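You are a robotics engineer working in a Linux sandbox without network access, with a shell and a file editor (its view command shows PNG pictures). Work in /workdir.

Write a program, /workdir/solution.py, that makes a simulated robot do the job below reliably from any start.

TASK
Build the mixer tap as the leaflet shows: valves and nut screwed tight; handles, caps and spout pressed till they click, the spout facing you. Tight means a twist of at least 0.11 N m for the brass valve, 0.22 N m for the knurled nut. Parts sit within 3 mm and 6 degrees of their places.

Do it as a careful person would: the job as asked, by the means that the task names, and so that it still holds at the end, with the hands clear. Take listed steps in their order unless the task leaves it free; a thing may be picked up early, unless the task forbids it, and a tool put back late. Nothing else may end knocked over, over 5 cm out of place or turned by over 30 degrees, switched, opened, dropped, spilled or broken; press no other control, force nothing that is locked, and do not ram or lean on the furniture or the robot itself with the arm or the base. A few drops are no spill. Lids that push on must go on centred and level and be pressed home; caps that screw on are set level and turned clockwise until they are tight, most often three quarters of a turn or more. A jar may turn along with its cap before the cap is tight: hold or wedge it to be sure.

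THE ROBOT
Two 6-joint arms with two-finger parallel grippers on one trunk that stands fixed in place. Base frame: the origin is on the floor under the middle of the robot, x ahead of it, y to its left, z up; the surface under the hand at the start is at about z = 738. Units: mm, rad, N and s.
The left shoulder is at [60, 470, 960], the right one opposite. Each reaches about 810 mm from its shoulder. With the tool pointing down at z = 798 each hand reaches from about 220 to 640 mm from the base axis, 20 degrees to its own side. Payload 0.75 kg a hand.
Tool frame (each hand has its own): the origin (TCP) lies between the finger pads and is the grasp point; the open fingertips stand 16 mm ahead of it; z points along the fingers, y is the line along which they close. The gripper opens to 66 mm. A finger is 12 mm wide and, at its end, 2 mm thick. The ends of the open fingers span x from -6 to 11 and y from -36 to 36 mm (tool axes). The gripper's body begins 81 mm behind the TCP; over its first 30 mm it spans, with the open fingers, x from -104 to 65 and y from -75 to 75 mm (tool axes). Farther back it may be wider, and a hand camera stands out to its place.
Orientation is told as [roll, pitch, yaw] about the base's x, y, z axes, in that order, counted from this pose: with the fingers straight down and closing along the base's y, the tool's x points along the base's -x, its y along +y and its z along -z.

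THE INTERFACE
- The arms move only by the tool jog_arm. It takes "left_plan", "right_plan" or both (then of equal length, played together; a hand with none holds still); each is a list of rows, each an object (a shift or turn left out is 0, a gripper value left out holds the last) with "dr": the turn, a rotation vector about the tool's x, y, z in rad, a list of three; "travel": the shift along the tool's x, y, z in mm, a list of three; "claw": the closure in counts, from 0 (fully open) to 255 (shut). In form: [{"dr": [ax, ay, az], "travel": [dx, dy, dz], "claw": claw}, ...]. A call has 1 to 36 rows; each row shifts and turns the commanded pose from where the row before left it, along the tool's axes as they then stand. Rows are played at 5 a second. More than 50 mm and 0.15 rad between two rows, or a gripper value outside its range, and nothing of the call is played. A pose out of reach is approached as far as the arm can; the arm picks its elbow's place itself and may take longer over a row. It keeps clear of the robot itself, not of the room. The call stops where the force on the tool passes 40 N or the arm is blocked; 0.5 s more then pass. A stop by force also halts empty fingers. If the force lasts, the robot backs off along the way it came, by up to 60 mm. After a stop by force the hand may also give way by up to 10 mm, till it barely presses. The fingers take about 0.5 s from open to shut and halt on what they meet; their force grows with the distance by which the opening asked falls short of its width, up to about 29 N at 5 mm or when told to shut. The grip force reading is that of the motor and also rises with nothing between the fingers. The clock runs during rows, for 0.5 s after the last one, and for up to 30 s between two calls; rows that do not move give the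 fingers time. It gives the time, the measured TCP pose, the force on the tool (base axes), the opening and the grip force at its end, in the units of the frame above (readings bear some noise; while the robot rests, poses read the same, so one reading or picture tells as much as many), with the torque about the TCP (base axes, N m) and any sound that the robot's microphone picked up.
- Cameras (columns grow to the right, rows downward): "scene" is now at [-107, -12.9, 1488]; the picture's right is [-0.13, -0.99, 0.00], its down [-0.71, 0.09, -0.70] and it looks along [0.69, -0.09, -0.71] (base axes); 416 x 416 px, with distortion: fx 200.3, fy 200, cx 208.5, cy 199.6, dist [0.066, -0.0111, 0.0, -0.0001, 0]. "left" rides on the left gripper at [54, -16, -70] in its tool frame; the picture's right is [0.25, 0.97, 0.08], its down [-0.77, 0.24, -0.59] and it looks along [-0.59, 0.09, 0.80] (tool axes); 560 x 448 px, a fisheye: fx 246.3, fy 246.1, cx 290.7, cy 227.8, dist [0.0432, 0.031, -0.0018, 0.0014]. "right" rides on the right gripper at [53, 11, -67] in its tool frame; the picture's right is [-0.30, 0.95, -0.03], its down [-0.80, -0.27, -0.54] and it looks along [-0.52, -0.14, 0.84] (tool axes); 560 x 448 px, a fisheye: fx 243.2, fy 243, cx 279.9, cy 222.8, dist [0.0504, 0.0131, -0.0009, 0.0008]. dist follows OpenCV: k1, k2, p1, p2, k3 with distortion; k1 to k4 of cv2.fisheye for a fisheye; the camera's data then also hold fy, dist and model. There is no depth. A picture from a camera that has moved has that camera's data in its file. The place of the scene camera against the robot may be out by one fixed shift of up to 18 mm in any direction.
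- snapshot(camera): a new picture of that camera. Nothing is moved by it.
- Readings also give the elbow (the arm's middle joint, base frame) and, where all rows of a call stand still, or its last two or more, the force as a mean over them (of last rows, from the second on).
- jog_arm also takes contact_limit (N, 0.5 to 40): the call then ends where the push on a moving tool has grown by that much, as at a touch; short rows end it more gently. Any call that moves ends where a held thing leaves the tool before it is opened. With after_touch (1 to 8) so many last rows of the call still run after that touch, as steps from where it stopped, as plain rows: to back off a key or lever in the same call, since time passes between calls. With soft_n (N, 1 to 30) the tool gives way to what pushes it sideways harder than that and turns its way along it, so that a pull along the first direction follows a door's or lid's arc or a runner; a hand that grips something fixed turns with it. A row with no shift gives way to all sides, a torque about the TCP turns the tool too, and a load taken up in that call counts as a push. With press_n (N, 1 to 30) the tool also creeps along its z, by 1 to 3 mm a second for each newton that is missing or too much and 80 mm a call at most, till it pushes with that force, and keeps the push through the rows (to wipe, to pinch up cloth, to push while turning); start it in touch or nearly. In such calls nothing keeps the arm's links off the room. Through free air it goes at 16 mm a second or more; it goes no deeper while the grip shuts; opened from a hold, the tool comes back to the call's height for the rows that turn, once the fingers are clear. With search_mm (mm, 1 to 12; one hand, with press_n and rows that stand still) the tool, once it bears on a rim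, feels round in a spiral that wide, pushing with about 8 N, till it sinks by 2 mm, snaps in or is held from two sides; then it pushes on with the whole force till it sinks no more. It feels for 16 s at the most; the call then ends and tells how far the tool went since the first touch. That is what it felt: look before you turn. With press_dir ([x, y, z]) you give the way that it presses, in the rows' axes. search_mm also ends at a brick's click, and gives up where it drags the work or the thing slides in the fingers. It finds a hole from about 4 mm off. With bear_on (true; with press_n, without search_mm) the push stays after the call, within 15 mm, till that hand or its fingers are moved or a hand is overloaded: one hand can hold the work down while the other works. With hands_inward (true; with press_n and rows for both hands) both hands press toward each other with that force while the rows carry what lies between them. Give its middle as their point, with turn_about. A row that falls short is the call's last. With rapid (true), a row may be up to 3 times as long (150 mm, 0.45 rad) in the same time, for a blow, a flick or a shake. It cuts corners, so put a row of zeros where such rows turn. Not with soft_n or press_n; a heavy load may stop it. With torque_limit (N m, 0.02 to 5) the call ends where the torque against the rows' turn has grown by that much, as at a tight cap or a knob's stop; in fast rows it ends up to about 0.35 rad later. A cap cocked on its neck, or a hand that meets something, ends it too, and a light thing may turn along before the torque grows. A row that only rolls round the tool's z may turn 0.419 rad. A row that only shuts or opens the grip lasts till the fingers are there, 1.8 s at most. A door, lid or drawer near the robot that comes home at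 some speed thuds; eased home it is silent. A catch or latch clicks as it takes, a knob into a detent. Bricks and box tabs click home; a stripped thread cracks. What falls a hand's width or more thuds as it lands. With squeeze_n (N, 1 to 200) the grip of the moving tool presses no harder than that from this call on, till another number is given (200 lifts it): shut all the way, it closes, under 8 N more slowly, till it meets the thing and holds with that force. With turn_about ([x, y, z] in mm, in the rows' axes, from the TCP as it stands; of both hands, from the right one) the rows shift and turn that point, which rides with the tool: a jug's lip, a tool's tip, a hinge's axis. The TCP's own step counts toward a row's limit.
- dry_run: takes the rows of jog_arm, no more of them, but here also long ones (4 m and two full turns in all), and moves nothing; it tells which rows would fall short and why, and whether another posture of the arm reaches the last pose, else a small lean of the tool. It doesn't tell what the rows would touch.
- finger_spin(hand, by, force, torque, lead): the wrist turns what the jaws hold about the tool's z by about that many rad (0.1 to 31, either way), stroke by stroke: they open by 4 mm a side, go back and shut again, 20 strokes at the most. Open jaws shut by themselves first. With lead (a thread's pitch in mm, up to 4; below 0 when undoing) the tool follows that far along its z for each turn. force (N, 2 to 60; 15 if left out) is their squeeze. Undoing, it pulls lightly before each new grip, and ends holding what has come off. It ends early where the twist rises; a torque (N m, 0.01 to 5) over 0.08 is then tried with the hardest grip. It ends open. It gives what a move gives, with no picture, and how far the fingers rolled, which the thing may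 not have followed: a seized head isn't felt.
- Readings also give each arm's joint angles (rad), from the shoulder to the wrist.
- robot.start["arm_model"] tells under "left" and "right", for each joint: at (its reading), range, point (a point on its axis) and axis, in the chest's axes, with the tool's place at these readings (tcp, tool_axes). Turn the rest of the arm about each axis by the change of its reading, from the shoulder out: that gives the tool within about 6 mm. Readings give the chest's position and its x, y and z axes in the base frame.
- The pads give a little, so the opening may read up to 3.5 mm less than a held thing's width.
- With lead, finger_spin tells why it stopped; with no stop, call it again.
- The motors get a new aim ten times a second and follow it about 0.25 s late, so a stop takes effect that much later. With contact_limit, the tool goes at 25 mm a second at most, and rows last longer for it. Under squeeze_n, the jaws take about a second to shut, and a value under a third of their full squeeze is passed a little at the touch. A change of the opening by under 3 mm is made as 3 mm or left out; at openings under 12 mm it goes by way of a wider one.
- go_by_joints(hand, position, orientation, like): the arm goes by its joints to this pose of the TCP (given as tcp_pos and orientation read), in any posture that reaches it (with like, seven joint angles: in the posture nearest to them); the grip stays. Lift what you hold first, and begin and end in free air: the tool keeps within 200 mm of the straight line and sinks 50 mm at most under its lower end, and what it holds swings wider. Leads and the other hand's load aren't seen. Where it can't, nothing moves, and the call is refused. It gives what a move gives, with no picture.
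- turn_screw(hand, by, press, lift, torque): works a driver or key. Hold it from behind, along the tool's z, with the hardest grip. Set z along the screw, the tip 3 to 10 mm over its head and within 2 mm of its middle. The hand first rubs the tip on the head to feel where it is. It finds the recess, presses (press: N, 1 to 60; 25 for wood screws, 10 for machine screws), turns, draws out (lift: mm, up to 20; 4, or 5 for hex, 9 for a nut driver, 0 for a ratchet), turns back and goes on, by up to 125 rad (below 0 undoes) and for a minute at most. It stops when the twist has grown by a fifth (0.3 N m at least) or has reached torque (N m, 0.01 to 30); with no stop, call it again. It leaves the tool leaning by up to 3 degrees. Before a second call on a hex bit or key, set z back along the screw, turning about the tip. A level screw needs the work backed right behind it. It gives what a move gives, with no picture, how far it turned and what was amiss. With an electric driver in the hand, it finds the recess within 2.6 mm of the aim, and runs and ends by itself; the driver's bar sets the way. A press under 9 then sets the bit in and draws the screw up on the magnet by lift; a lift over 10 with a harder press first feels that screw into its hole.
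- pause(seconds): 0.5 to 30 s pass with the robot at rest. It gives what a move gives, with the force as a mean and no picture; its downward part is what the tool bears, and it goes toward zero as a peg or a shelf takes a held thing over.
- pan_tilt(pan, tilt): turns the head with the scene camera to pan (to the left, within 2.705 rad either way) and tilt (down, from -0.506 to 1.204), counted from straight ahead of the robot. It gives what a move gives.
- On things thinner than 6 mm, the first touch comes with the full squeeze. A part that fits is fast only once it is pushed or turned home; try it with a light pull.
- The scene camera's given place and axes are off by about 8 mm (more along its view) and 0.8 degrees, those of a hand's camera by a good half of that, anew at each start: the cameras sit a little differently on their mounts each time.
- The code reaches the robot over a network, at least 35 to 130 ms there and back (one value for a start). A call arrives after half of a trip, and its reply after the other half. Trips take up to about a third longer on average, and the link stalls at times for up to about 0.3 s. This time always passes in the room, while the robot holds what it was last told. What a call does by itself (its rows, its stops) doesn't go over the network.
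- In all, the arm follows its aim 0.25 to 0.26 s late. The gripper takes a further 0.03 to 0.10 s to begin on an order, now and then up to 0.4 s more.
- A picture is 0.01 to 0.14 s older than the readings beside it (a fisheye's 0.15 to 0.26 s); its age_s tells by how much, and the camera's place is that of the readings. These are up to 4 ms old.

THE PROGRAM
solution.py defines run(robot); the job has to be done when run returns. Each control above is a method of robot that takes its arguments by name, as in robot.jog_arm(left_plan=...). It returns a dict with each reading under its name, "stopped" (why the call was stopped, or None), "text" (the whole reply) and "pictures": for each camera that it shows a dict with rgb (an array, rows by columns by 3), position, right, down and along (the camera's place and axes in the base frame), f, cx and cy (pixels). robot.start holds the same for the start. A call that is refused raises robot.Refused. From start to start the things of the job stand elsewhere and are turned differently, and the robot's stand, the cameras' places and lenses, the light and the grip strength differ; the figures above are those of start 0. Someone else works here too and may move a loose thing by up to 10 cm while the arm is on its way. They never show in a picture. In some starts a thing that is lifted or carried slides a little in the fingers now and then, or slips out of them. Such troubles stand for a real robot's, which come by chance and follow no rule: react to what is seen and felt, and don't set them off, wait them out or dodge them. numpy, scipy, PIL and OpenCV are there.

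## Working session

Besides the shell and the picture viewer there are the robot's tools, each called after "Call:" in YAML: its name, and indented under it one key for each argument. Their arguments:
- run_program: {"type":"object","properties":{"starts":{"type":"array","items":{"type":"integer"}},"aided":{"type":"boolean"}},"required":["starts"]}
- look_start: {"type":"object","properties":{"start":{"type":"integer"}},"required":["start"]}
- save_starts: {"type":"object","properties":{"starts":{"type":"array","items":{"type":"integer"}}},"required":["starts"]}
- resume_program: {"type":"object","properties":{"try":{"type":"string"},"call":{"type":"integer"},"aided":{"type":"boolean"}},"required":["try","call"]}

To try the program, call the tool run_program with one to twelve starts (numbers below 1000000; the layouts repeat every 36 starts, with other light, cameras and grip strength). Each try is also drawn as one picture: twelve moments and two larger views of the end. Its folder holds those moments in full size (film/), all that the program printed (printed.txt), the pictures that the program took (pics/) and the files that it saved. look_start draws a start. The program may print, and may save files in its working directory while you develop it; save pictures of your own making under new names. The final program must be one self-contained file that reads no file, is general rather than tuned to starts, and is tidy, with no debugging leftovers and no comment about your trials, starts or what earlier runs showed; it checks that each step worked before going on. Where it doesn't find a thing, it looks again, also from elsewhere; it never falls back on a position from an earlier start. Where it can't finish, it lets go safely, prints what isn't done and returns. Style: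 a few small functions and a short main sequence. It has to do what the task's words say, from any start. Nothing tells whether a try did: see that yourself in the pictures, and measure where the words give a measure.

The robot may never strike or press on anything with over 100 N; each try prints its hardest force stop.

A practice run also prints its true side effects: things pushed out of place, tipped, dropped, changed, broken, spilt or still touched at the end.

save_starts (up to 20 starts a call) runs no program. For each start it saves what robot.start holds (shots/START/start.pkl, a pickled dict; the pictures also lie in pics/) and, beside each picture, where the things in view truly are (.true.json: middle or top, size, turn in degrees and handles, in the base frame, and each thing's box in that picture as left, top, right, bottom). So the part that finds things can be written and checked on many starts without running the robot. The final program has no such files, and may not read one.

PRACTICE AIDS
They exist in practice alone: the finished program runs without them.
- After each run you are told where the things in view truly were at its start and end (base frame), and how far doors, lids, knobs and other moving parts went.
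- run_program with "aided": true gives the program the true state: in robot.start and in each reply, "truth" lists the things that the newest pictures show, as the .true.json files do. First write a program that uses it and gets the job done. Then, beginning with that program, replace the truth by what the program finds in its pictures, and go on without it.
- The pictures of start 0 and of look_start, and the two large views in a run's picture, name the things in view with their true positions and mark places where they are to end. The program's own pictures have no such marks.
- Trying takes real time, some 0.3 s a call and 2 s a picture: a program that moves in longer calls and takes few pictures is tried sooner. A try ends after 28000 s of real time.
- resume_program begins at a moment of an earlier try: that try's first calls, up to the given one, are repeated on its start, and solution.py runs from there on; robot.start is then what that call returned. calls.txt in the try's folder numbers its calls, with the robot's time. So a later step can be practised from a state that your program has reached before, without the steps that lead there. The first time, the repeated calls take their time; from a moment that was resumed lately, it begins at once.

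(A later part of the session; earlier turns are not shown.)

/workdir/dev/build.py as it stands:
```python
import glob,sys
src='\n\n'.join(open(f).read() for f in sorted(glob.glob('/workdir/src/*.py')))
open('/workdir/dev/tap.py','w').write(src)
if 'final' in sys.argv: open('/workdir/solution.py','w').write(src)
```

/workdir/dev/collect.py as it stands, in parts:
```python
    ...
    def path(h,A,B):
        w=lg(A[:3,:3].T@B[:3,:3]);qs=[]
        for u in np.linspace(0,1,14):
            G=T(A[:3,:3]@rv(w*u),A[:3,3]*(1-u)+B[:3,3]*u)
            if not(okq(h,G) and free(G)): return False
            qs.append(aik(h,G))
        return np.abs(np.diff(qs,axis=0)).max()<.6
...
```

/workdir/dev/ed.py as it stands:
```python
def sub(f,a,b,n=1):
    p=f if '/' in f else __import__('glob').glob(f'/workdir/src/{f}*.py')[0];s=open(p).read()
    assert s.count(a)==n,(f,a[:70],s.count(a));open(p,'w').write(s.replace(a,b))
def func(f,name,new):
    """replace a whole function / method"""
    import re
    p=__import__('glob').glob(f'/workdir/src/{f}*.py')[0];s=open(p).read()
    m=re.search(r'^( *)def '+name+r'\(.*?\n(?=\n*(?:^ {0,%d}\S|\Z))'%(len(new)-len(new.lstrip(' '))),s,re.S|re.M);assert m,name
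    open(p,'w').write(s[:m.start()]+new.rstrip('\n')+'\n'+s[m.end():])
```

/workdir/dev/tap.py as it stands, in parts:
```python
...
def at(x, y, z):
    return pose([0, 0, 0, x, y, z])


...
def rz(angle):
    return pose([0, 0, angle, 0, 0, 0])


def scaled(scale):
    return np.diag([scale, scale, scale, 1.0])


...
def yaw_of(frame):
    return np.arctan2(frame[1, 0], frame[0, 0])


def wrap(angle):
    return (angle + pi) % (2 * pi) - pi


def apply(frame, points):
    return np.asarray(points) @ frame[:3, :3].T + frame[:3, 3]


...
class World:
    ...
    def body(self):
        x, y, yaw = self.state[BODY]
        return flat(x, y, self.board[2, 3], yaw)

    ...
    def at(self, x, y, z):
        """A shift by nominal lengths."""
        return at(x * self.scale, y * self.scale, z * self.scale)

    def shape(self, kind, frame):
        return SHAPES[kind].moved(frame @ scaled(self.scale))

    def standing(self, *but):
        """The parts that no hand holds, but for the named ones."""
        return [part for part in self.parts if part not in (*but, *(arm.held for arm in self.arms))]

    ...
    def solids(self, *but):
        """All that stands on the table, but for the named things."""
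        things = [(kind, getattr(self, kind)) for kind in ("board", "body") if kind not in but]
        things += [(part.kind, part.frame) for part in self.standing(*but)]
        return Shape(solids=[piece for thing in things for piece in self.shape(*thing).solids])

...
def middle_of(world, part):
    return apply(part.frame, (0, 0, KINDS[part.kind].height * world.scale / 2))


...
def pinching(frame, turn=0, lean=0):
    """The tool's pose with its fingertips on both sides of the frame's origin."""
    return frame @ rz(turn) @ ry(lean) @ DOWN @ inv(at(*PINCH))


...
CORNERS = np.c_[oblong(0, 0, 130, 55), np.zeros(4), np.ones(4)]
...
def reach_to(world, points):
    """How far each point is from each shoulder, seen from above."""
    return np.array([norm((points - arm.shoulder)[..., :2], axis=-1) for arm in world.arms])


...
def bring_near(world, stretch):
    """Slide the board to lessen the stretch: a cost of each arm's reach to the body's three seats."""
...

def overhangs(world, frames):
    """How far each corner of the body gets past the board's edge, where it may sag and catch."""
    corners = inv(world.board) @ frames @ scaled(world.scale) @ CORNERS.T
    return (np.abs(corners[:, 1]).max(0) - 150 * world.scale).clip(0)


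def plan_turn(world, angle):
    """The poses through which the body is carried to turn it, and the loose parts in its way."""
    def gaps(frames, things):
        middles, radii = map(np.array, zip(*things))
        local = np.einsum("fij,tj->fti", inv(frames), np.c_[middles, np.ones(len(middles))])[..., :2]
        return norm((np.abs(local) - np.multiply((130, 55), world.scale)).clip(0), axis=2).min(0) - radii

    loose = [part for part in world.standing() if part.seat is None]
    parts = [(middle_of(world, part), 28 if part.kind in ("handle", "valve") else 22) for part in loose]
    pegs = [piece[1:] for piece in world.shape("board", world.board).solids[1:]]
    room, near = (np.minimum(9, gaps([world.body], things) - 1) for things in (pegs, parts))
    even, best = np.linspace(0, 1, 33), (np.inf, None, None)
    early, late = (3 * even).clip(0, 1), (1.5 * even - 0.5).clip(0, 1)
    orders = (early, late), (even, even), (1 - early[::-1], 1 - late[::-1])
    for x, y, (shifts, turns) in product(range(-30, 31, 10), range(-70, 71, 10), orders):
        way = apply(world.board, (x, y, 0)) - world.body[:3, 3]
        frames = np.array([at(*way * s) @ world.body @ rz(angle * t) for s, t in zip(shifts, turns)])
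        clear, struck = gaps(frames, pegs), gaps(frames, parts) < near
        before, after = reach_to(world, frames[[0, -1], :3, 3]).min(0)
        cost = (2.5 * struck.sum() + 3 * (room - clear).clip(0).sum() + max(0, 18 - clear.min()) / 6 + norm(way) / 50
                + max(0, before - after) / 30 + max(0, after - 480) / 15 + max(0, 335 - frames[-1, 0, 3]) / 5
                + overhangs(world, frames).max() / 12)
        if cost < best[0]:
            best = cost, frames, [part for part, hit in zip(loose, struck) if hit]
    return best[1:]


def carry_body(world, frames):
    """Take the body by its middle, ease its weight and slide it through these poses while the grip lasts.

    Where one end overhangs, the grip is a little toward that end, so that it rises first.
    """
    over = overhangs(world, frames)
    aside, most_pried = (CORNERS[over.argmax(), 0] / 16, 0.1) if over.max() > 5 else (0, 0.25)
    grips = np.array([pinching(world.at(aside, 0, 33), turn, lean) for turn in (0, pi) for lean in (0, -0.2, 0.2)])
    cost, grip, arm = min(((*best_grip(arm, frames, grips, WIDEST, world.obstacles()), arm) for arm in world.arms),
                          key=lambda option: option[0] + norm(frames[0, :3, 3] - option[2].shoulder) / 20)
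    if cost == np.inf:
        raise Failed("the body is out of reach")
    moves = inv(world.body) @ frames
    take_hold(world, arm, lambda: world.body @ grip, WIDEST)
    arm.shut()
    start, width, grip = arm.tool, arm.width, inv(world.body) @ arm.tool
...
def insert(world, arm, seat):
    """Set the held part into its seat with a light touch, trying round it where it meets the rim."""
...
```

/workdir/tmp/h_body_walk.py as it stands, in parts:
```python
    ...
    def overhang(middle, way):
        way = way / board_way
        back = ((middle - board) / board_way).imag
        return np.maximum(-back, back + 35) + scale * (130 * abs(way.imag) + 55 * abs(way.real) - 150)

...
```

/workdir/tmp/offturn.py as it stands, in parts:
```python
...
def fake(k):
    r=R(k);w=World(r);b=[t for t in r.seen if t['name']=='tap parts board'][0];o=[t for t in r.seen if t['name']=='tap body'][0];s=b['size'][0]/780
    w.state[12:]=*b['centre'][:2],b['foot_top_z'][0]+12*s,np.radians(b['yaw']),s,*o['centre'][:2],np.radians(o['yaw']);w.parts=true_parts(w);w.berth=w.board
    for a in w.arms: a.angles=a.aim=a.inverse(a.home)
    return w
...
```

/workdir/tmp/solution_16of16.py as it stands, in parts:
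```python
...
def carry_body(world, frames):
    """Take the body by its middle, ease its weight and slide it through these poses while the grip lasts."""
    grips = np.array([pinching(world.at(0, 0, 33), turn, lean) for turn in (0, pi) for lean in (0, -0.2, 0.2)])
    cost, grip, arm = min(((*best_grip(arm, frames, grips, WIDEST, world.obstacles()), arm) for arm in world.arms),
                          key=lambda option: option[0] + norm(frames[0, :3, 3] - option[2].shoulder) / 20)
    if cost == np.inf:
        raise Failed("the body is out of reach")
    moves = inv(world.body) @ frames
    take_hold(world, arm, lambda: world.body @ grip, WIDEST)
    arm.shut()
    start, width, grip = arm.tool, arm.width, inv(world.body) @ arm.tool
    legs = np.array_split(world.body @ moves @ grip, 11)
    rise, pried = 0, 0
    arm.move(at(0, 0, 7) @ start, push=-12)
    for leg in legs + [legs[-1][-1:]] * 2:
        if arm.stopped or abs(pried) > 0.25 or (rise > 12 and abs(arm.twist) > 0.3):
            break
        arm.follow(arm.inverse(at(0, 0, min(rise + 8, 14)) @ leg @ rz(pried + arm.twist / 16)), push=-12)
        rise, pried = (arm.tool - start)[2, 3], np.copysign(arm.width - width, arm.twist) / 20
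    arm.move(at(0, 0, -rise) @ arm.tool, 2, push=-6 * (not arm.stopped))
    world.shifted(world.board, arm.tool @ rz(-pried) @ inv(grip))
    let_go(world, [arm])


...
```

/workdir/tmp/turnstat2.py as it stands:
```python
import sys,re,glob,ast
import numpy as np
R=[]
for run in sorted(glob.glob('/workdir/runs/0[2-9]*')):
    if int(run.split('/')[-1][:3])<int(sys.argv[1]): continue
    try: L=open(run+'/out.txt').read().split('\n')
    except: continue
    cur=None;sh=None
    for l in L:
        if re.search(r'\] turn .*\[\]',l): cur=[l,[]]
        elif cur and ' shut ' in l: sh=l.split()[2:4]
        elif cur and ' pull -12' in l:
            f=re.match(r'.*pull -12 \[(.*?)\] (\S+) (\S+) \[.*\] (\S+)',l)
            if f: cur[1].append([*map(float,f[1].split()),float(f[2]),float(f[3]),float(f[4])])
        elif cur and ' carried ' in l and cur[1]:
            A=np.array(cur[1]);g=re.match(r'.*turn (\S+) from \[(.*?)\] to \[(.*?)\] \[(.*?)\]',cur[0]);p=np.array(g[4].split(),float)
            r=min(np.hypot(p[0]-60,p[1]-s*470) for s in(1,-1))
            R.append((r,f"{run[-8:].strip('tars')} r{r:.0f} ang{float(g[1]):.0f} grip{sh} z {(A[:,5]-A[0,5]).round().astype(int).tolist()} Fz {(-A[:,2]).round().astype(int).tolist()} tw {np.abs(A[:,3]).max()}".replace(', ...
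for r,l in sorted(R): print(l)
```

Call:
run_program:
  starts: [154,104,145,178]
  aided: true

```text
start 154: the program ran to its end; ended at 434 s after 195 calls; force stops 0; side effects: none; picture: runs/056_start154/film.png
truly, at the start (base frame, mm): tap body middle [441.0, -176.0, 783.0], turned -172.0 degrees; trim ring middle [345.0, 72.0, 755.0], turned -87.0 degrees; valve cover middle [355.0, -46.0, 757.0], turned 154.0 degrees; trim ring middle [366.0, -282.0, 755.0], turned -87.0 degrees; valve cover middle [512.0, -299.0, 757.0], turned 29.0 degrees; nylon bush middle [305.0, 205.0, 757.0], turned 25.0 degrees; brass valve middle [482.0, 24.0, 754.0], turned 177.0 degrees; cross handle middle [390.0, 212.0, 755.0], turned -70.0 degrees; red cap middle [340.0, 147.0, 758.0], turned -87.0 degrees; brass valve middle [564.0, -61.0, 754.0], turned -150.0 degrees; cross handle middle [584.0, -382.0, 755.0], turned 154.0 degrees; blue cap middle [371.0, -357.0, 758.0], turned -87.0 degrees; knurled nut middle [506.0, 248.0, 755.0], turned 72.0 degrees; curved spout middle [435.0, -424.0, 831.0], turned -86.0 degrees; tap parts board middle [444.0, -100.0, 752.0], turned -87.0 degrees
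truly, at the end (base frame, mm): tap body middle [447.0, -129.0, 783.0], turned -91.0 degrees; trim ring middle [342.0, 67.0, 755.0], turned -87.0 degrees; valve cover middle [351.0, -52.0, 757.0], turned 153.0 degrees; trim ring middle [361.0, -288.0, 755.0], turned -87.0 degrees; valve cover middle [507.0, -306.0, 757.0], turned 29.0 degrees; nylon bush middle [304.0, 200.0, 757.0], turned 25.0 degrees; brass valve middle [324.0, -2.0, 754.0], turned 135.0 degrees; cross handle middle [389.0, 207.0, 755.0], turned -71.0 degrees; red cap middle [338.0, 142.0, 758.0], turned -87.0 degrees; brass valve middle [567.0, -331.0, 754.0], turned 179.0 degrees; cross handle middle [579.0, -389.0, 755.0], turned 154.0 degrees; blue cap middle [365.0, -363.0, 758.0], turned -87.0 degrees; knurled nut middle [505.0, 242.0, 755.0], turned 71.0 degrees; curved spout middle [428.0, -430.0, 831.0], turned -87.0 degrees; blue tray middle [441.0, 641.0, 752.0], turned -94.0 degrees

start 104: the program ran to its end; ended at 875 s after 479 calls; force stops 0; side effects: none; picture: runs/056_start104/film.png
truly, at the start (base frame, mm): tap body middle [579.0, -61.0, 801.0], turned 97.0 degrees; trim ring middle [418.0, 145.0, 771.0], turned -88.0 degrees; valve cover middle [550.0, 103.0, 772.0], turned -154.0 degrees; trim ring middle [435.0, -230.0, 771.0], turned -88.0 degrees; valve cover middle [616.0, -226.0, 772.0], turned 56.0 degrees; nylon bush middle [580.0, 173.0, 772.0], turned 61.0 degrees; brass valve middle [399.0, -72.0, 770.0], turned 85.0 degrees; cross handle middle [466.0, 270.0, 771.0], turned -176.0 degrees; red cap middle [415.0, 224.0, 773.0], turned -88.0 degrees; brass valve middle [383.0, -276.0, 770.0], turned -155.0 degrees; cross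 handle middle [405.0, -362.0, 771.0], turned 5.0 degrees; blue cap middle [438.0, -309.0, 773.0], turned -88.0 degrees; knurled nut middle [539.0, 325.0, 771.0], turned -57.0 degrees; curved spout middle [504.0, -380.0, 851.0], turned -88.0 degrees; tap parts board middle [520.0, -38.0, 768.0], turned -88.0 degrees
truly, at the end (base frame, mm): tap body middle [589.0, -63.0, 801.0], turned -97.0 degrees; trim ring middle [421.0, 140.0, 771.0], turned -88.0 degrees; valve cover middle [474.0, 96.0, 772.0], turned -148.0 degrees; trim ring middle [435.0, -235.0, 771.0], turned -88.0 degrees; valve cover middle [616.0, -232.0, 772.0], turned 56.0 degrees; nylon bush middle [584.0, 167.0, 772.0], turned 61.0 degrees; brass valve middle [400.0, -78.0, 770.0], turned 85.0 degrees; cross handle middle [468.0, 264.0, 771.0], turned -176.0 degrees; red cap middle [416.0, 217.0, 773.0], turned -88.0 degrees; brass valve middle [384.0, -282.0, 770.0], turned -154.0 degrees; cross handle middle [405.0, -368.0, 771.0], turned 4.0 degrees; blue cap middle [439.0, -315.0, 773.0], turned -88.0 degrees; knurled nut middle [541.0, 319.0, 771.0], turned -57.0 degrees; curved spout middle [505.0, -385.0, 851.0], turned -88.0 degrees

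start 145: the program ran to its end; ended at 385 s after 208 calls; force stops 0; side effects: none; picture: runs/056_start145/film.png
truly, at the start (base frame, mm): tap body middle [393.0, -131.0, 785.0], turned 128.0 degrees; trim ring middle [380.0, 58.0, 756.0], turned -89.0 degrees; valve cover middle [540.0, 59.0, 757.0], turned 153.0 degrees; trim ring middle [389.0, -311.0, 756.0], turned -89.0 degrees; valve cover middle [352.0, -363.0, 757.0], turned -96.0 degrees; nylon bush middle [537.0, 216.0, 757.0], turned 2.0 degrees; brass valve middle [540.0, -10.0, 754.0], turned -154.0 degrees; cross handle middle [547.0, 131.0, 756.0], turned 63.0 degrees; red cap middle [378.0, 135.0, 758.0], turned -89.0 degrees; brass valve middle [453.0, -374.0, 754.0], turned 83.0 degrees; cross handle middle [589.0, -94.0, 756.0], turned 22.0 degrees; blue cap middle [391.0, -388.0, 758.0], turned -89.0 degrees; knurled nut middle [413.0, 223.0, 756.0], turned -148.0 degrees; curved spout middle [455.0, -459.0, 835.0], turned -88.0 degrees; tap parts board middle [477.0, -124.0, 752.0], turned -89.0 degrees
truly, at the end (base frame, mm): tap body middle [424.0, -145.0, 785.0], turned -91.0 degrees; trim ring middle [379.0, 60.0, 756.0], turned -89.0 degrees; valve cover middle [539.0, 61.0, 757.0], turned 152.0 degrees; trim ring middle [386.0, -308.0, 756.0], turned -89.0 degrees; valve cover middle [348.0, -360.0, 757.0], turned -97.0 degrees; nylon bush middle [537.0, 217.0, 757.0], turned 1.0 degrees; brass valve middle [539.0, -8.0, 754.0], turned -154.0 degrees; cross handle middle [546.0, 133.0, 756.0], turned 62.0 degrees; red cap middle [377.0, 138.0, 758.0], turned -89.0 degrees; brass valve middle [449.0, -372.0, 754.0], turned 82.0 degrees; cross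 handle middle [586.0, -93.0, 756.0], turned 22.0 degrees; blue cap middle [387.0, -385.0, 758.0], turned -89.0 degrees; knurled nut middle [413.0, 226.0, 756.0], turned -148.0 degrees; curved spout middle [451.0, -457.0, 835.0], turned -88.0 degrees; blue tray middle [556.0, 650.0, 751.0], turned -87.0 degrees

start 178: the program ran to its end; ended at 312 s after 159 calls; force stops 0; side effects: none; picture: runs/056_start178/film.png
truly, at the start (base frame, mm): tap body middle [393.0, -150.0, 794.0], turned 4.0 degrees; trim ring middle [385.0, 62.0, 766.0], turned -93.0 degrees; valve cover middle [570.0, 22.0, 767.0], turned -81.0 degrees; trim ring middle [366.0, -302.0, 766.0], turned -93.0 degrees; valve cover middle [588.0, -176.0, 767.0], turned -163.0 degrees; nylon bush middle [393.0, 239.0, 767.0], turned -46.0 degrees; brass valve middle [334.0, 32.0, 764.0], turned -113.0 degrees; cross handle middle [559.0, 184.0, 766.0], turned -105.0 degrees; red cap middle [389.0, 139.0, 768.0], turned -93.0 degrees; brass valve middle [592.0, -230.0, 764.0], turned -103.0 degrees; cross handle middle [575.0, -432.0, 766.0], turned -124.0 degrees; blue cap middle [362.0, -379.0, 768.0], turned -93.0 degrees; knurled nut middle [507.0, 133.0, 766.0], turned -123.0 degrees; curved spout middle [419.0, -454.0, 844.0], turned -93.0 degrees; tap parts board middle [466.0, -125.0, 763.0], turned -93.0 degrees
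truly, at the end (base frame, mm): tap body middle [404.0, -129.0, 795.0], turned -91.0 degrees; trim ring middle [384.0, 70.0, 766.0], turned -93.0 degrees; valve cover middle [569.0, 29.0, 767.0], turned -81.0 degrees; trim ring middle [362.0, -295.0, 766.0], turned -93.0 degrees; valve cover middle [586.0, -170.0, 767.0], turned -163.0 degrees; nylon bush middle [394.0, 246.0, 767.0], turned -46.0 degrees; brass valve middle [333.0, 39.0, 764.0], turned -113.0 degrees; cross handle middle [559.0, 190.0, 766.0], turned -105.0 degrees; red cap middle [389.0, 146.0, 768.0], turned -93.0 degrees; brass valve middle [590.0, -224.0, 764.0], turned -103.0 degrees; cross handle middle [571.0, -426.0, 766.0], turned -124.0 degrees; blue cap middle [358.0, -371.0, 768.0], turned -93.0 degrees; knurled nut middle [507.0, 140.0, 766.0], turned -123.0 degrees; curved spout middle [415.0, -447.0, 844.0], turned -93.0 degrees; blue tray middle [541.0, 653.0, 763.0], turned -72.0 degrees
```

```bash
cd /workdir; python tmp/turnstat2.py 056; python tmp/turnstat2.py 054; grep -E "\] (turn|carried)|!!" runs/056_*/out.txt | cut -c1-220
```

```text
145 r439 ang138 grip['52.2' '32.9'] z [0 1 6 10 10 8 7 5 5 5 7] Fz [25 23 21 22 21 25 26 25 25 23 19] tw 0.67
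145 r444 ang37 grip['52.2' '32.6'] z [0 1 3 5 7 7 6 6 6 8 8 8 7 7] Fz [27 22 22 24 23 24 26 25 25 25 24 23 24 26] tw 0.24
104 r472 ang16 grip['53.1' '32.3'] z [0 0 0 0 0 0 0 0 0 1] Fz [28 26 27 25 23 19 15 13 13 16] tw 1.36
104 r474 ang26 grip['53.1' '33.4'] z [0 0 0 -1 -1 -1 0 1] Fz [28 27 26 23 19 13 12 16] tw 1.38
104 r475 ang39 grip['53.1' '33.3'] z [0 1 0 0 0 1 2] Fz [27 26 26 24 12 14 17] tw 1.44
104 r475 ang50 grip['53.1' '33.2'] z [0 0 0 0 0 0 1] Fz [27 28 28 27 20 14 17] tw 1.21
178 r477 ang-94 grip['51.7' '33.1'] z [0 4 10 11 11 12 13 13 13 12 12 13 13 13] Fz [26 21 22 21 21 21 19 20 20 21 22 22 22 23] tw 0.24
154 r477 ang82 grip['50.4' '33.1'] z [0 7 11 12 12 12 12 12 13 12 12 12 12 12] Fz [26 21 21 20 21 22 24 22 24 24 24 24 24 24] tw 0.06
104 r477 ang45 grip['53.1' '33.0'] z [0 0 0 0 1 1 2] Fz [22 26 27 27 27 13 17] tw 1.22
104 r477 ang67 grip['53.1' '33.1'] z [0 0 0 0 0 0 1] Fz [28 27 24 24 13 13 18] tw 1.48
104 r478 ang56 grip['53.1' '33.7'] z [0 0 0 0 0 0 1] Fz [28 14 13 14 17 16 16] tw 1.78
104 r478 ang95 grip['53.1' '33.0'] z [0 0 0 0 0 2 2 3] Fz [28 26 27 24 20 17 21 19] tw 1.55
104 r480 ang56 grip['53.1' '32.6'] z [0 -1 -1 0 0 0 0] Fz [26 24 14 12 14 15 13] tw 1.3
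104 r480 ang103 grip['53.1' '33.2'] z [0 0 0 -1 -2 1] Fz [27 26 28 27 12 18] tw 0.56
104 r481 ang58 grip['53.1' '33.0'] z [0 0 -1 0 0 0 1] Fz [27 26 16 14 14 14 14] tw 1.75
104 r482 ang138 grip['53.1' '32.7'] z [0 0 2 3 6 8 8 9 12] Fz [26 24 22 24 22 23 22 23 14] tw 0.64
104 r482 ang61 grip['53.1' '32.7'] z [0 0 0 0 0 0 1] Fz [27 25 24 20 17 6 9] tw 1.83
114 r433 ang25 grip['50.4' '32.6'] z [0 2 2 3 3 3 3 3 3 3 3 3 3 3] Fz [25 23 24 23 25 24 25 25 26 24 26 26 26 25] tw 0.08
145 r439 ang138 grip['52.2' '32.9'] z [0 1 6 10 10 8 7 5 5 5 7] Fz [25 23 21 22 21 25 26 25 25 23 19] tw 0.67
145 r444 ang37 grip['52.2' '32.6'] z [0 1 3 5 7 7 6 6 6 8 8 8 7 7] Fz [27 22 22 24 23 24 26 25 25 25 24 23 24 26] tw 0.24
117 r450 ang22 grip['50.0' '32.1'] z [0 0 0 1 1 1 1 1 2 2 2 1 1 1] Fz [25 25 24 25 25 25 25 24 25 25 24 25 26 25] tw 0.07
117 r452 ang138 grip['50.0' '33.1'] z [0 3 8 13 12 14 13 15 11 12 11 10 10 10] Fz [25 21 22 21 20 20 20 21 20 23 22 24 24 23] tw 0.08
114 r460 ang138 grip['50.4' '32.8'] z [0 4 10 11 10 12 11 13 14 11 11 11 11 11] Fz [25 21 20 21 21 20 20 21 20 20 23 23 25 24] tw 0.1
104 r472 ang16 grip['53.1' '32.3'] z [0 0 0 0 0 0 0 0 0 1] Fz [28 26 27 25 23 19 15 13 13 16] tw 1.36
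104 r474 ang26 grip['53.1' '33.4'] z [0 0 0 -1 -1 -1 0 1] Fz [28 27 26 23 19 13 12 16] tw 1.38
104 r475 ang39 grip['53.1' '33.3'] z [0 1 0 0 0 1 2] Fz [27 26 26 24 12 14 17] tw 1.44
104 r475 ang31 grip['53.1' '33.0'] z [0 0 0 0 0 0 0 0 0 1] Fz [28 28 29 28 28 28 28 21 14 18] tw 1.25
104 r475 ang50 grip['53.1' '33.2'] z [0 0 0 0 0 0 1] Fz [27 28 28 27 20 14 17] tw 1.21
104 r476 ang32 grip['53.1' '32.5'] z [0 0 -1 -1 -1 -1 0] Fz [26 27 28 28 22 15 14] tw 1.32
104 r476 ang32 grip['53.1' '32.8'] z [0 1 1 1 1 1 2] Fz [29 19 16 15 17 14 13] tw 1.49
178 r477 ang-94 grip['51.7' '33.1'] z [0 4 10 11 11 12 13 13 13 12 12 13 13 13] Fz [26 21 22 21 21 21 19 20 20 21 22 22 22 23] tw 0.24
154 r477 ang82 grip['50.4' '33.1'] z [0 7 11 12 12 12 12 12 13 12 12 12 12 12] Fz [26 21 21 20 21 22 24 22 24 24 24 24 24 24] tw 0.06
104 r477 ang45 grip['53.1' '33.0'] z [0 0 0 0 1 1 2] Fz [22 26 27 27 27 13 17] tw 1.22
104 r477 ang67 grip['53.1' '33.1'] z [0 0 0 0 0 0 1] Fz [28 27 24 24 13 13 18] tw 1.48
226 r478 ang82 grip['50.4' '33.0'] z [0 3 7 11 10 9 9 9 9 9 9 8 8 8] Fz [25 20 21 21 20 25 25 25 25 25 25 24 26 25] tw 0.06
104 r478 ang33 grip['53.1' '33.2'] z [0 0 -1 -1 0 0 1] Fz [28 26 26 30 29 15 18] tw 1.35
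104 r478 ang56 grip['53.1' '33.7'] z [0 0 0 0 0 0 1] Fz [28 14 13 14 17 16 16] tw 1.78
104 r478 ang95 grip['53.1' '33.0'] z [0 0 0 0 0 2 2 3] Fz [28 26 27 24 20 17 21 19] tw 1.55
104 r479 ang16 grip['53.1' '32.9'] z [0 0 0 1 2 3 3 5 5 4 5 5 7 7] Fz [27 26 25 25 27 27 26 26 27 30 28 27 30 28] tw 0.34
168 r479 ang80 grip['49.8' '29.3'] z [0 3 10 10 10 10 11 11 12 9 9 11 11 11] Fz [25 20 20 20 20 22 22 22 20 19 21 21 22 23] tw 0.06
104 r479 ang36 grip['53.1' '33.3'] z [0 1 2 3 3] Fz [26 28 27 16 14] tw 1.55
104 r480 ang56 grip['53.1' '32.6'] z [0 -1 -1 0 0 0 0] Fz [26 24 14 12 14 15 13] tw 1.3
104 r480 ang103 grip['53.1' '33.2'] z [0 0 0 -1 -2 1] Fz [27 26 28 27 12 18] tw 0.56
104 r481 ang138 grip['53.1' '33.1'] z [0 0 1 1 2 4 6 6 8 8 8 8 8 8] Fz [28 24 25 24 26 25 26 26 26 27 26 27 26 27] tw 0.1
104 r481 ang58 grip['53.1' '33.0'] z [0 0 -1 0 0 0 1] Fz [27 26 16 14 14 14 14] tw 1.75
104 r482 ang138 grip['53.1' '32.7'] z [0 0 2 3 6 8 8 9 12] Fz [26 24 22 24 22 23 22 23 14] tw 0.64
104 r482 ang61 grip['53.1' '32.7'] z [0 0 0 0 0 0 1] Fz [27 25 24 20 17 6 9] tw 1.83
runs/056_start104/out.txt:[100] turn 137.51 from [24.2 59.6] to [20. 60.] [ 493.1 -260.4] ['cover']
runs/056_start104/out.txt:[120] turn 137.51 from [25.8 58.6] to [20. 60.] [ 493.4 -259.7] []
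runs/056_start104/out.txt:[143] carried [ 493.6 -257.2] 167.24 [ 431.3 -243. ] -88.28 [([495.0, -251.0], 168.0, 1), ([433.0, -237.0], -87.0, 0)]
runs/056_start104/out.txt:[143] turn 102.74 from [16.1 61.8] to [20. 60.] [ 491.9 -261.2] []
runs/056_start104/out.txt:[162] carried [ 491.4 -260. ] 175.16 [ 430.  -244.9] -88.13 [([493.0, -253.0], 176.0, 1), ([432.0, -238.0], -87.0, 0)]
runs/056_start104/out.txt:[162] turn 94.96 from [17.2 60.8] to [20. 60.] [ 490.6 -262.9] []
runs/056_start104/out.txt:[183] carried [ 495.1 -263.4] -157.13 [ 429.5 -244.8] -88.07 [([496.0, -256.0], -156.0, 1), ([431.0, -239.0], -87.0, 0)]
runs/056_start104/out.txt:[183] turn 67.32 from [20.8 64.9] to [20. 60.] [ 490.2 -262.8] []
runs/056_start104/out.txt:[203] carried [ 499.3 -264.5] -149.26 [ 423.7 -245.4] -86.94 [([498.0, -256.0], -148.0, 1), ([422.0, -238.0], -86.0, 0)]
runs/056_start104/out.txt:[203] turn 60.58 from [23.  74.5] to [20. 70.] [ 494.7 -261.7] []
runs/056_start104/out.txt:[223] carried [ 502.9 -262.6] -145.92 [ 422.4 -245.3] -86.6 [([502.0, -255.0], -145.0, 1), ([421.0, -237.0], -86.0, 0)]
runs/056_start104/out.txt:[223] turn 57.59 from [22.  79.3] to [20. 70.] [ 493.5 -261.1] []
runs/056_start104/out.txt:[243] carried [ 501.  -262.5] -144.25 [ 418.5 -245.5] -86.23 [([500.0, -255.0], -143.0, 1), ([417.0, -238.0], -85.0, 0)]
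runs/056_start104/out.txt:[243] turn 56.28 from [22.4 81.3] to [20. 70.] [ 489.6 -260.9] []
runs/056_start104/out.txt:[263] carried [ 499.2 -262.6] -143.87 [ 416.1 -245.8] -86.07 [([498.0, -255.0], -143.0, 1), ([415.0, -238.0], -85.0, 0)]
runs/056_start104/out.txt:[263] turn 56.06 from [22.4 81.8] to [10. 70.] [ 486.6 -251. ] []
runs/056_start104/out.txt:[283] carried [ 487.1 -257.5] -138.15 [ 411.8 -246.4] -86.15 [([488.0, -250.0], -138.0, 0), ([414.0, -238.0], -85.0, 0)]
runs/056_start104/out.txt:[283] turn 50.26 from [16.1 74.3] to [10. 70.] [ 482.4 -251.7] []
runs/056_start104/out.txt:[303] carried [ 482.3 -254.5] -131.98 [ 410.6 -244.4] -86.01 [([484.0, -247.0], -131.0, 0), ([413.0, -238.0], -85.0, 0)]
runs/056_start104/out.txt:[303] !! Trouble: the body does not come round.
runs/056_start104/out.txt:[365] turn 45.27 from [11.6 71. ] to [10. 70.] [ 483.  -248.8] []
runs/056_start104/out.txt:[385] carried [ 479.9 -253.9] -126.47 [ 410.3 -245.6] -85.84 [([482.0, -247.0], -126.0, 0), ([414.0, -238.0], -85.0, 0)]
runs/056_start104/out.txt:[385] turn 38.89 from [13.3 68.7] to [10. 70.] [ 480.9 -250.5] []
runs/056_start104/out.txt:[405] carried [ 480.2 -254.6] -113.46 [ 409.9 -247. ] -85.84 [([483.0, -248.0], -113.0, 0), ([413.0, -238.0], -85.0, 0)]
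runs/056_start104/out.txt:[405] turn 25.88 from [12.7 69.6] to [10. 70.] [ 480.4 -251.9] []
runs/056_start104/out.txt:[426] carried [ 480.2 -255.1] -103.66 [ 411.2 -244.6] -85.83 [([482.0, -249.0], -103.0, 0), ([413.0, -238.0], -85.0, 0)]
runs/056_start104/out.txt:[426] turn 16.09 from [15.5 68. ] to [20. 70.] [ 482.5 -259.5] []
runs/056_start104/out.txt:[449] carried [ 480.7 -259.1] -94.88 [ 411.  -243.7] -85.83 [([483.0, -253.0], -94.0, 0), ([414.0, -238.0], -85.0, 0)]
runs/056_start145/out.txt:[100] turn 137.51 from [  4.4 -83.7] to [ 10. -60.] [ 382.2 -171.3] []
runs/056_start145/out.txt:[125] carried [ 385.4 -177. ] -127.3 [ 441.7 -154.7] -88.75 [([388.0, -178.0], -127.0, 0), ([445.0, -156.0], -89.0, 0)]
runs/056_start145/out.txt:[125] turn 36.93 from [ 21.1 -56.7] to [ 20. -50.] [ 392.1 -175.8] []
runs/056_start145/out.txt:[152] carried [ 390.8 -178.1] -90.9 [ 439.7 -155. ] -88.8 [([394.0, -179.0], -91.0, 0), ([444.0, -156.0], -89.0, 0)]
runs/056_start154/out.txt:[100] turn 82.11 from [75.4 -7.3] to [20. 10.] [ 420.  -159.5] ['valve', 'valve']
runs/056_start154/out.txt:[118] turn 83.06 from [76.8 -5.8] to [20. 10.] [ 421.3 -157.3] ['valve']
runs/056_start154/out.txt:[137] turn 82.12 from [76.  -6.3] to [20. 10.] [ 420.5 -157.2] []
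runs/056_start154/out.txt:[165] carried [ 418.4 -160.4] -90.47 [ 409.9 -138.9] -86.9 [([419.0, -160.0], -91.0, 0), ([411.0, -137.0], -87.0, 0)]
runs/056_start178/out.txt:[74] turn -94.24 from [ 26.9 -71.7] to [ 10. -60.] [ 397.  -132.7] []
runs/056_start178/out.txt:[102] carried [ 398.1 -136.3] -90.58 [ 458.8 -123.7] -93.25 [([405.0, -137.0], -91.0, 0), ([465.0, -125.0], -93.0, 0)]
```

```bash
cd /workdir; cat dev/ed.py; cat tmp/offturn.py; grep -E "\] (turn|carried)|!!" runs/054_start104/out.txt runs/053_*/out.txt runs/052_*/out.txt| cut -c1-200
```

```text
def sub(f,a,b,n=1):
    p=f if '/' in f else __import__('glob').glob(f'/workdir/src/{f}*.py')[0];s=open(p).read()
    assert s.count(a)==n,(f,a[:70],s.count(a));open(p,'w').write(s.replace(a,b))
def func(f,name,new):
    """replace a whole function / method"""
    import re
    p=__import__('glob').glob(f'/workdir/src/{f}*.py')[0];s=open(p).read()
    m=re.search(r'^( *)def '+name+r'\(.*?\n(?=\n*(?:^ {0,%d}\S|\Z))'%(len(new)-len(new.lstrip(' '))),s,re.S|re.M);assert m,name
    open(p,'w').write(s[:m.start()]+new.rstrip('\n')+'\n'+s[m.end():])
import sys,time;sys.path[:0]=['/workdir/dev','/workdir/tmp']
from lab import *
from layouts import things
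class R:
    def __init__(s,k): s.start=pickle.load(open(f'/workdir/shots/{k}/start.pkl','rb'));s.seen=things(k)
def fake(k):
    r=R(k);w=World(r);b=[t for t in r.seen if t['name']=='tap parts board'][0];o=[t for t in r.seen if t['name']=='tap body'][0];s=b['size'][0]/780
    w.state[12:]=*b['centre'][:2],b['foot_top_z'][0]+12*s,np.radians(b['yaw']),s,*o['centre'][:2],np.radians(o['yaw']);w.parts=true_parts(w);w.berth=w.board
    for a in w.arms: a.angles=a.aim=a.inverse(a.home)
    return w
class V: located=True
def follow(a,path,push=None):
    z=a.tool[2,3];a.angles=a.aim=np.array(path[-1])
    if push and push<0: a.angles=a.aim=a.inverse(at(0,0,z-a.tool[2,3])@a.tool)
    if (np.abs(np.diff(path,axis=0))>.6).any(): LOG.append('JUMP')
Arm.follow=follow;tap.watch=tap.beside_fingers=lambda *a:None;Arm.jog=lambda *a,**k:None;Arm.anchor=lambda a:None;World.look=lambda *a,**k:V;tap.refit=lambda *a:1;tap.refit_hold=lambda *a:1
Arm.open=lambda a,w=66:setattr(a,'width',min(w,66));Arm.shut=lambda a:setattr(a,'width',getattr(a,'next',50))
hook('pick',before=lambda w,c:(setattr(c.arm,'next',c.width-1),LOG.append(f'{c.part.kind[:2]}{c.arm.side[0].upper()}{lean(c.part.frame@c.grip)}/{lean(c.frame@c.grip)}')))
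def ra(a,path,push): follow(a,path)
Arm.rows_along=ra;R.jog_arm=lambda *a,**k:None;rd=Arm.read;Arm.read=lambda a,r:r and rd(a,r)
hook('slide_board',after=lambda r,w,g:LOG.append(f'SL{(inv(w.berth)@g)[:2,3].round().astype(int).tolist()}'.replace(' ','')));hook('carry_body',before=lambda w,f:LOG.append(f'T{np.degrees(yaw_of(inv(f[0])@f[-1])):.0f}m{norm((f[0]-f[-1])[:2,3]):.0f}r{reach_to(w,f[:,:3,3]).min(0).max():.0f}'))
hook('winding',after=lambda r,*a:LOG.append(f'W{len(r)}'),owner=Route)
hook('swing_spout',after=lambda *a:LOG.append('SW'));hook('put_down',after=lambda *a:LOG.append('>'))
hook('stand_by',before=lambda w,a:LOG.append(f'elbow{w.other(a).angles[2]:.2f} r{reach_to(w,w.body[:3,3])[1]:.0f}'))

def over(w,F):
    c=np.c_[oblong(0,0,130,55)*w.scale,np.zeros(4),np.ones(4)]
    return (np.abs((inv(w.board)@F@c.T)[:,1]).max(1)-150*w.scale).clip(0)
hook('carry_body',before=lambda w,f:LOG.append('OV(%.0f,%.0f,%.0f)'%(over(w,f)[0],over(w,f).max(),over(w,f)[-1])))
def one(k):
    global LOG;LOG=[];w=fake(k);t=time.process_time()
    try: tap.face_front(w);LOG.append(f'yaw{np.degrees(w.state[19]):.0f} at{w.body[:2,3].round().astype(int).tolist()}')
    except Failed as e: LOG.append(f'FAIL({e})')
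    return f'{k} '+' '.join(l[:3] if '/' in l else 'SL' if l[:2]=='SL' else l for l in LOG if l!='>')
if __name__=='__main__':
    from multiprocessing import Pool
    for l in Pool(2).imap(one,[int(a) for a in sys.argv[1:]] or range(36)): print(l,flush=True)
runs/054_start104/out.txt:[100] turn 137.51 from [24.2 59.7] to [20. 60.] [ 492.1 -260.7] ['cover']
runs/054_start104/out.txt:[120] turn 137.51 from [25.9 58.6] to [20. 60.] [ 492.6 -260. ] []
runs/054_start104/out.txt:[147] carried [ 490.  -264.2] -126.43 [ 430.5 -241.4] -88.57 [([491.0, -256.0], -126.0, 0), ([433.0, -236.0], -88.0, 0)]
runs/054_start104/out.txt:[147] turn 36.1 from [24.3 59. ] to [20. 60.] [ 491.  -259.9] []
runs/054_start104/out.txt:[166] carried [ 491.7 -266.7] -123.02 [ 430.1 -244.3] -88.66 [([494.0, -260.0], -122.0, 0), ([433.0, -236.0], -88.0, 0)]
runs/054_start104/out.txt:[166] turn 32.6 from [23.8 61.1] to [20. 60.] [ 490.5 -262.9] []
runs/054_start104/out.txt:[186] carried [ 492.7 -267.6] -121.81 [ 429.8 -248. ] -88.49 [([495.0, -260.0], -121.0, 0), ([433.0, -236.0], -88.0, 0)]
runs/054_start104/out.txt:[186] turn 31.55 from [21.2 62.4] to [20. 60.] [ 490.3 -266.4] []
runs/054_start104/out.txt:[206] carried [ 493.  -267.9] -121.83 [ 430.2 -249.6] -88.45 [([494.0, -261.0], -121.0, 0), ([433.0, -236.0], -88.0, 0)]
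runs/054_start104/out.txt:[206] turn 31.62 from [20.  62.2] to [20. 60.] [ 490.8 -267.9] []
runs/054_start104/out.txt:[226] carried [ 491.  -268.7] -120.75 [ 430.  -250.9] -88.36 [([493.0, -261.0], -120.0, 0), ([433.0, -236.0], -88.0, 0)]
runs/054_start104/out.txt:[226] turn 30.63 from [19.6 60.5] to [20. 60.] [ 490.6 -269.2] []
runs/054_start104/out.txt:[249] carried [ 491.  -270.4] -106.36 [ 431.1 -243.9] -88.64 [([492.0, -264.0], -106.0, 0), ([433.0, -236.0], -88.0, 0)]
runs/054_start104/out.txt:[249] turn 15.96 from [27.9 59.3] to [20. 60.] [ 491.5 -262.5] []
runs/054_start104/out.txt:[276] carried [ 488.6 -263.1] -90.79 [ 431.1 -242.6] -88.79 [([490.0, -257.0], -90.0, 0), ([433.0, -236.0], -88.0, 0)]
runs/053_start104/out.txt:[100] turn 137.51 from [24.4 59.6] to [20. 60.] [ 492.2 -260.2] ['cover']
runs/053_start104/out.txt:[120] turn 137.51 from [26.1 58.6] to [20. 60.] [ 492.6 -259.7] []
runs/053_start104/out.txt:[152] carried [ 498.4 -258.4] -125.94 [ 430.2 -240.6] -88.25 [([500.0, -251.0], -125.0, 0), ([434.0, -236.0], -88.0, 0)]
runs/053_start104/out.txt:[152] turn 35.95 from [19.9 67.6] to [20. 60.] [ 490.8 -258.7] []
runs/053_start104/out.txt:[174] carried [ 496.5 -258.2] -125.86 [ 430.6 -240.7] -88.26 [([498.0, -251.0], -125.0, 0), ([434.0, -236.0], -88.0, 0)]
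runs/053_start104/out.txt:[174] turn 35.86 from [19.5 65.4] to [20. 60.] [ 491.1 -258.9] []
runs/053_start104/out.txt:[200] carried [ 494.7 -259.4] -119.67 [ 429.6 -244. ] -88.24 [([497.0, -253.0], -119.0, 0), ([433.0, -236.0], -87.0, 0)]
runs/053_start104/out.txt:[200] turn 29.69 from [17.5 64.6] to [20. 60.] [ 490.1 -262.1] []
runs/053_start104/out.txt:[222] carried [ 494.4 -259.8] -119.86 [ 429.5 -246.3] -88.07 [([496.0, -253.0], -119.0, 0), ([433.0, -236.0], -87.0, 0)]
runs/053_start104/out.txt:[222] turn 30.05 from [15.7 64.4] to [10. 60.] [ 489.8 -254.2] []
runs/053_start104/out.txt:[248] carried [ 493.5 -257.7] -115.66 [ 429.6 -248.2] -88.01 [([496.0, -251.0], -115.0, 0), ([433.0, -236.0], -87.0, 0)]
runs/053_start104/out.txt:[248] turn 25.91 from [11.7 63.6] to [10. 60.] [ 489.9 -256.2] []
runs/053_start104/out.txt:[276] carried [ 492.4 -256.7] -105.43 [ 430.9 -243.1] -88.21 [([494.0, -250.0], -105.0, 0), ([433.0, -236.0], -87.0, 0)]
runs/053_start104/out.txt:[276] turn 15.48 from [15.5 61. ] to [20. 60.] [ 491.5 -261.2] []
runs/053_start104/out.txt:[302] carried [ 492.3 -260.5] -103.63 [ 430.6 -243.4] -88.18 [([494.0, -254.0], -103.0, 0), ([433.0, -236.0], -87.0, 0)]
runs/053_start104/out.txt:[302] turn 13.71 from [19.1 61.2] to [20. 60.] [ 491.2 -261.4] []
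runs/053_start104/out.txt:[331] carried [ 493.  -262.6] -96.73 [ 431.2 -242.5] -88.12 [([495.0, -257.0], -96.0, 0), ([434.0, -236.0], -87.0, 0)]
runs/053_start117/out.txt:[178] turn 137.51 from [-3.3 31.3] to [20. 60.] [ 456.9 -249.3] []
runs/053_start117/out.txt:[212] carried [ 462.6 -247. ] -112.41 [ 393.6 -235.4] -86.52 [([467.0, -247.0], -112.0, 0), ([399.0, -233.0], -86.0, 0)]
runs/053_start117/out.txt:[212] turn 22.29 from [15.7 68.1] to [20. 70.] [ 464.7 -251.2] []
runs/053_start117/out.txt:[244] carried [ 466.9 -249.9] -89.89 [ 393.5 -234.1] -86.71 [([472.0, -250.0], -90.0, 0), ([399.0, -233.0], -86.0, 0)]
runs/053_start122/out.txt:[101] turn -96.03 from [15.9 45.1] to [20. 50.] [425.3 161.9] []
runs/053_start122/out.txt:[134] carried [428.6 156.5] -90.1 [374. 182.] -89.24 [([433.0, 156.0], -90.0, 0), ([379.0, 180.0], -90.0, 0)]
runs/053_start124/out.txt:[118] turn 90.34 from [-17.2 -21. ] to [ 10. -10.] [ 404.7 -225. ] ['cover', 'cover']
runs/053_start124/out.txt:[138] turn 90.06 from [-16.2 -20.7] to [ 10. -10.] [ 404.6 -224.2] ['cover']
runs/053_start124/out.txt:[157] turn 89.84 from [-18.5 -20.7] to [  0. -10.] [ 406.  -214.9] []
runs/053_start124/out.txt:[182] carried [ 405.1 -218.2] -165.37 [ 415.8 -217.1] -95.52 [([395.0, -221.0], -166.0, 0), ([406.0, -220.0], -96.0, 0)]
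runs/053_start124/out.txt:[182] turn 75.86 from [  2.2 -10.6] to [  0. -10.] [ 405.9 -216.1] []
runs/053_start124/out.txt:[214] carried [ 404.6 -214.9] -89.58 [ 415.2 -216. ] -96.06 [([395.0, -220.0], -90.0, 0), ([406.0, -220.0], -96.0, 0)]
runs/053_start124/out.txt:[218] !! Trouble: the bush is not where it was.
runs/053_start125/out.txt:[84] !! Trouble: the arm was stopped (stopped in row 9 (left hand): the held thing left the tool; the commanded pose is now the measured one).
runs/053_start138/out.txt:[100] turn 79.25 from [-17.2  34. ] to [-10.  40.] [ 452.2 -273.9] ['valve']
runs/053_start138/out.txt:[119] turn 79.27 from [-17.2  33.3] to [-10.  40.] [ 453.4 -272.3] []
runs/053_start138/out.txt:[151] carried [ 456.2 -270.1] -90.47 [ 411.  -277.2] -97.45 [([458.0, -272.0], -90.0, 0), ([413.0, -279.0], -97.0, 0)]
runs/053_start147/out.txt:[74] turn 100.77 from [101.6  57.2] to [ 20. -10.] [ 392.6 -104.6] ['cover', 'valve']
runs/053_start147/out.txt:[92] turn 100.55 from [101.6  56.8] to [ 20. -10.] [ 391.4 -105.4] ['valve']
runs/053_start147/out.txt:[110] turn 100.46 from [102.3  57.7] to [ 20. -10.] [ 390.1 -105.6] []
runs/053_start147/out.txt:[142] carried [395.3 -99.1] -90.13 [401.5 -86.5] -97.65 [([394.0, -101.0], -90.0, 0), ([402.0, -87.0], -97.0, 0)]
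runs/053_start154/out.txt:[100] turn 81.99 from [75.4 -7.4] to [ 10. -70.] [ 340.1 -155.7] ['cover']
runs/053_start154/out.txt:[119] turn 82.05 from [75.7 -7.3] to [ 10. -70.] [ 340.9 -153.9] []
runs/053_start154/out.txt:[147] carried [ 340.8 -153.6] -124.26 [ 382.6 -140.4] -85.1 [([342.0, -151.0], -124.0, 0), ([385.0, -113.0], -86.0, 0)]
runs/053_start154/out.txt:[173] turn 35.55 from [ 33.4 -45. ] to [ 20. -50.] [ 346.7 -174. ] []
runs/053_start154/out.txt:[206] carried [ 349.1 -167.5] -89.89 [ 396.5 -147.3] -86.57 [([349.0, -166.0], -90.0, 0), ([396.0, -144.0], -87.0, 0)]
runs/053_start163/out.txt:[78] !! Trouble: the bush is not where it was.
runs/053_start226/out.txt:[100] turn 82.08 from [75.4 -7.5] to [ 10. -70.] [ 340.  -154.2] ['cover']
runs/053_start226/out.txt:[119] turn 82.01 from [75.  -6.8] to [ 10. -70.] [ 341.1 -152.6] []
runs/053_start226/out.txt:[140] !! Trouble: the board is not where it was.
runs/052_start226/out.txt:[100] turn 82.16 from [75.4 -7.4] to [ 10. -70.] [ 340.6 -154.3] ['cover']
runs/052_start226/out.txt:[121] turn 82.11 from [75.2 -6.7] to [ 10. -70.] [ 341.6 -153. ] []
runs/052_start226/out.txt:[163] carried [ 334.9 -159.1] -94.02 [ 372.4 -139.2] -85.67 [([335.0, -158.0], -93.0, 6), ([483.0, -116.0], -75.0, 0)]
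runs/052_start226/out.txt:[167] !! Trouble: the board is not where it was.
```

```bash
cd /workdir; export OMP_NUM_THREADS=1 OPENBLAS_NUM_THREADS=1
cat > tmp/e_rev.py <<'EOF'
import sys;sys.path.insert(0,'/workdir/dev')
from ed import *
sub('h_','''    """Take the body by its middle, ease its weight and slide it through these poses while the grip lasts.

    Where one end overhangs, the grip is a little toward that end, so that it rises first.
    """
    over = overhangs(world, frames)
    aside, most_pried = (CORNERS[over.argmax(), 0] / 16, 0.1) if over.max() > 5 else (0, 0.25)
    grips = np.array([pinching(world.at(aside, 0, 33), turn, lean)''','''    """Take the body by its middle, ease its weight and slide it through these poses while the grip lasts."""
    most_pried = 0.1 if overhang(world, frames) > 5 else 0.25
    grips = np.array([pinching(world.at(0, 0, 33), turn, lean)''')
sub('h_','overhangs(world, frames).max() / 12','overhang(world, frames) / 12')
func('h_','overhangs','''def overhang(world, frames):
    """How far a corner of the body gets past the board's edge, where it may sag and catch."""
    corners = inv(world.board) @ frames @ scaled(world.scale) @ CORNERS.T
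    return max(0, np.abs(corners[:, 1]).max() - 150 * world.scale)
''')
EOF
python tmp/e_rev.py; python dev/build.py
cat > tmp/cost32.py <<'EOF'
import sys;sys.path[:0]=['/workdir/dev','/workdir/tmp']
from offturn import *
k=int(sys.argv[1]);w=fake(k);import offturn;offturn.LOG=[]
tap.bring_near(w,tap.for_turning)
world=w;angle=np.clip(wrap(-pi / 2 - yaw_of(world.body)),-2.4,2.4)
def gaps(frames, things):
    middles, radii = map(np.array, zip(*things))
    local = np.einsum("fij,tj->fti", inv(frames), np.c_[middles, np.ones(len(middles))])[..., :2]
    return norm((np.abs(local) - np.multiply((130, 55), world.scale)).clip(0), axis=2).min(0) - radii
loose = [part for part in world.standing() if part.seat is None]
parts = [(middle_of(world, part), 28 if part.kind in ("handle", "valve") else 22) for part in loose]
pegs = [piece[1:] for piece in world.shape("board", world.board).solids[1:]]
print('scale',w.scale,'pegs',[(apply(inv(w.board),p[0]).round()[:2].tolist(),round(p[1])) for p in pegs])
room, near = (np.minimum(9, gaps([world.body], things) - 1) for things in (pegs, parts))
even = np.linspace(0, 1, 33)
early, late = (3 * even).clip(0, 1), (1.5 * even - 0.5).clip(0, 1)
orders = (early, late), (even, even), (1 - early[::-1], 1 - late[::-1])
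out=[]
for x, y, (i,(shifts, turns)) in product(range(-30, 31, 10), range(-70, 71, 10), enumerate(orders)):
    way = apply(world.board, (x, y, 0)) - world.body[:3, 3]
    frames = np.array([at(*way * s) @ world.body @ rz(angle * t) for s, t in zip(shifts, turns)])
    clear, struck = gaps(frames, pegs), gaps(frames, parts) < near
    before, after = reach_to(world, frames[[0, -1], :3, 3]).min(0)
    c=[2.5 * struck.sum(), 3 * (room - clear).clip(0).sum(), max(0, 18 - clear.min()) / 6, norm(way) / 50, max(0, before - after) / 30, max(0, after - 480) / 15, max(0, 335 - frames[-1, 0, 3]) / 5, overhang(world, frames) / 12]
    out.append((sum(c),x,y,i,np.round(c,1).tolist()))
for y in range(-70,71,10):
    print(min(o for o in out if o[2]==y))
EOF
python tmp/cost32.py 32
```

```text
scale 0.9884615384615385 pegs [([-188.0, 0.0], 18), ([188.0, 0.0], 18), ([-267.0, -94.0], 14), ([267.0, -94.0], 14), ([-188.0, -94.0], 17), ([188.0, -94.0], 17), ([-272.0, -10.0], 11), ([341.0, 20.0], 22)]
(np.float64(14.550791990394568), -30, -70, 1, [5.0, 0.0, 0.4, 2.8, 2.7, 0.0, 0.0, 3.7])
(np.float64(13.450305952560976), -20, -60, 1, [5.0, 0.0, 0.4, 2.5, 2.7, 0.0, 0.0, 2.9])
(np.float64(12.214931061200055), -20, -50, 1, [5.0, 0.0, 0.4, 2.3, 2.4, 0.0, 0.0, 2.1])
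(np.float64(11.090915254972982), -20, -40, 1, [5.0, 0.0, 0.5, 2.2, 2.1, 0.0, 0.0, 1.3])
(np.float64(10.492192559848078), -20, -30, 1, [5.0, 0.0, 0.5, 2.0, 1.8, 0.0, 0.0, 1.2])
(np.float64(9.772914084916424), -10, -20, 0, [5.0, 0.0, 0.4, 1.7, 1.8, 0.0, 0.0, 0.9])
(np.float64(8.476896300321798), -10, -10, 0, [5.0, 0.0, 0.4, 1.5, 1.5, 0.0, 0.0, 0.1])
(np.float64(7.919194832731538), -10, 0, 0, [5.0, 0.0, 0.4, 1.4, 1.2, 0.0, 0.0, 0.0])
(np.float64(7.564205881070597), -10, 10, 0, [5.0, 0.0, 0.4, 1.2, 0.9, 0.0, 0.0, 0.1])
(np.float64(7.954057759310025), -10, 20, 0, [5.0, 0.0, 0.4, 1.0, 0.6, 0.0, 0.0, 0.9])
(np.float64(8.36004437738288), -10, 30, 0, [5.0, 0.0, 0.4, 0.9, 0.3, 0.0, 0.0, 1.8])
(np.float64(8.777533185471022), 0, 40, 0, [5.0, 0.0, 0.4, 0.6, 0.2, 0.0, 0.0, 2.6])
(np.float64(7.095109746127994), -10, 50, 0, [2.5, 0.0, 0.4, 0.7, 0.0, 0.1, 0.0, 3.4])
(np.float64(7.247863733446723), 20, 60, 0, [2.5, 0.0, 0.4, 0.1, 0.0, 0.0, 0.0, 4.3])
(np.float64(8.363674036019646), 30, 70, 0, [2.5, 0.0, 0.4, 0.3, 0.0, 0.1, 0.0, 5.1])
```

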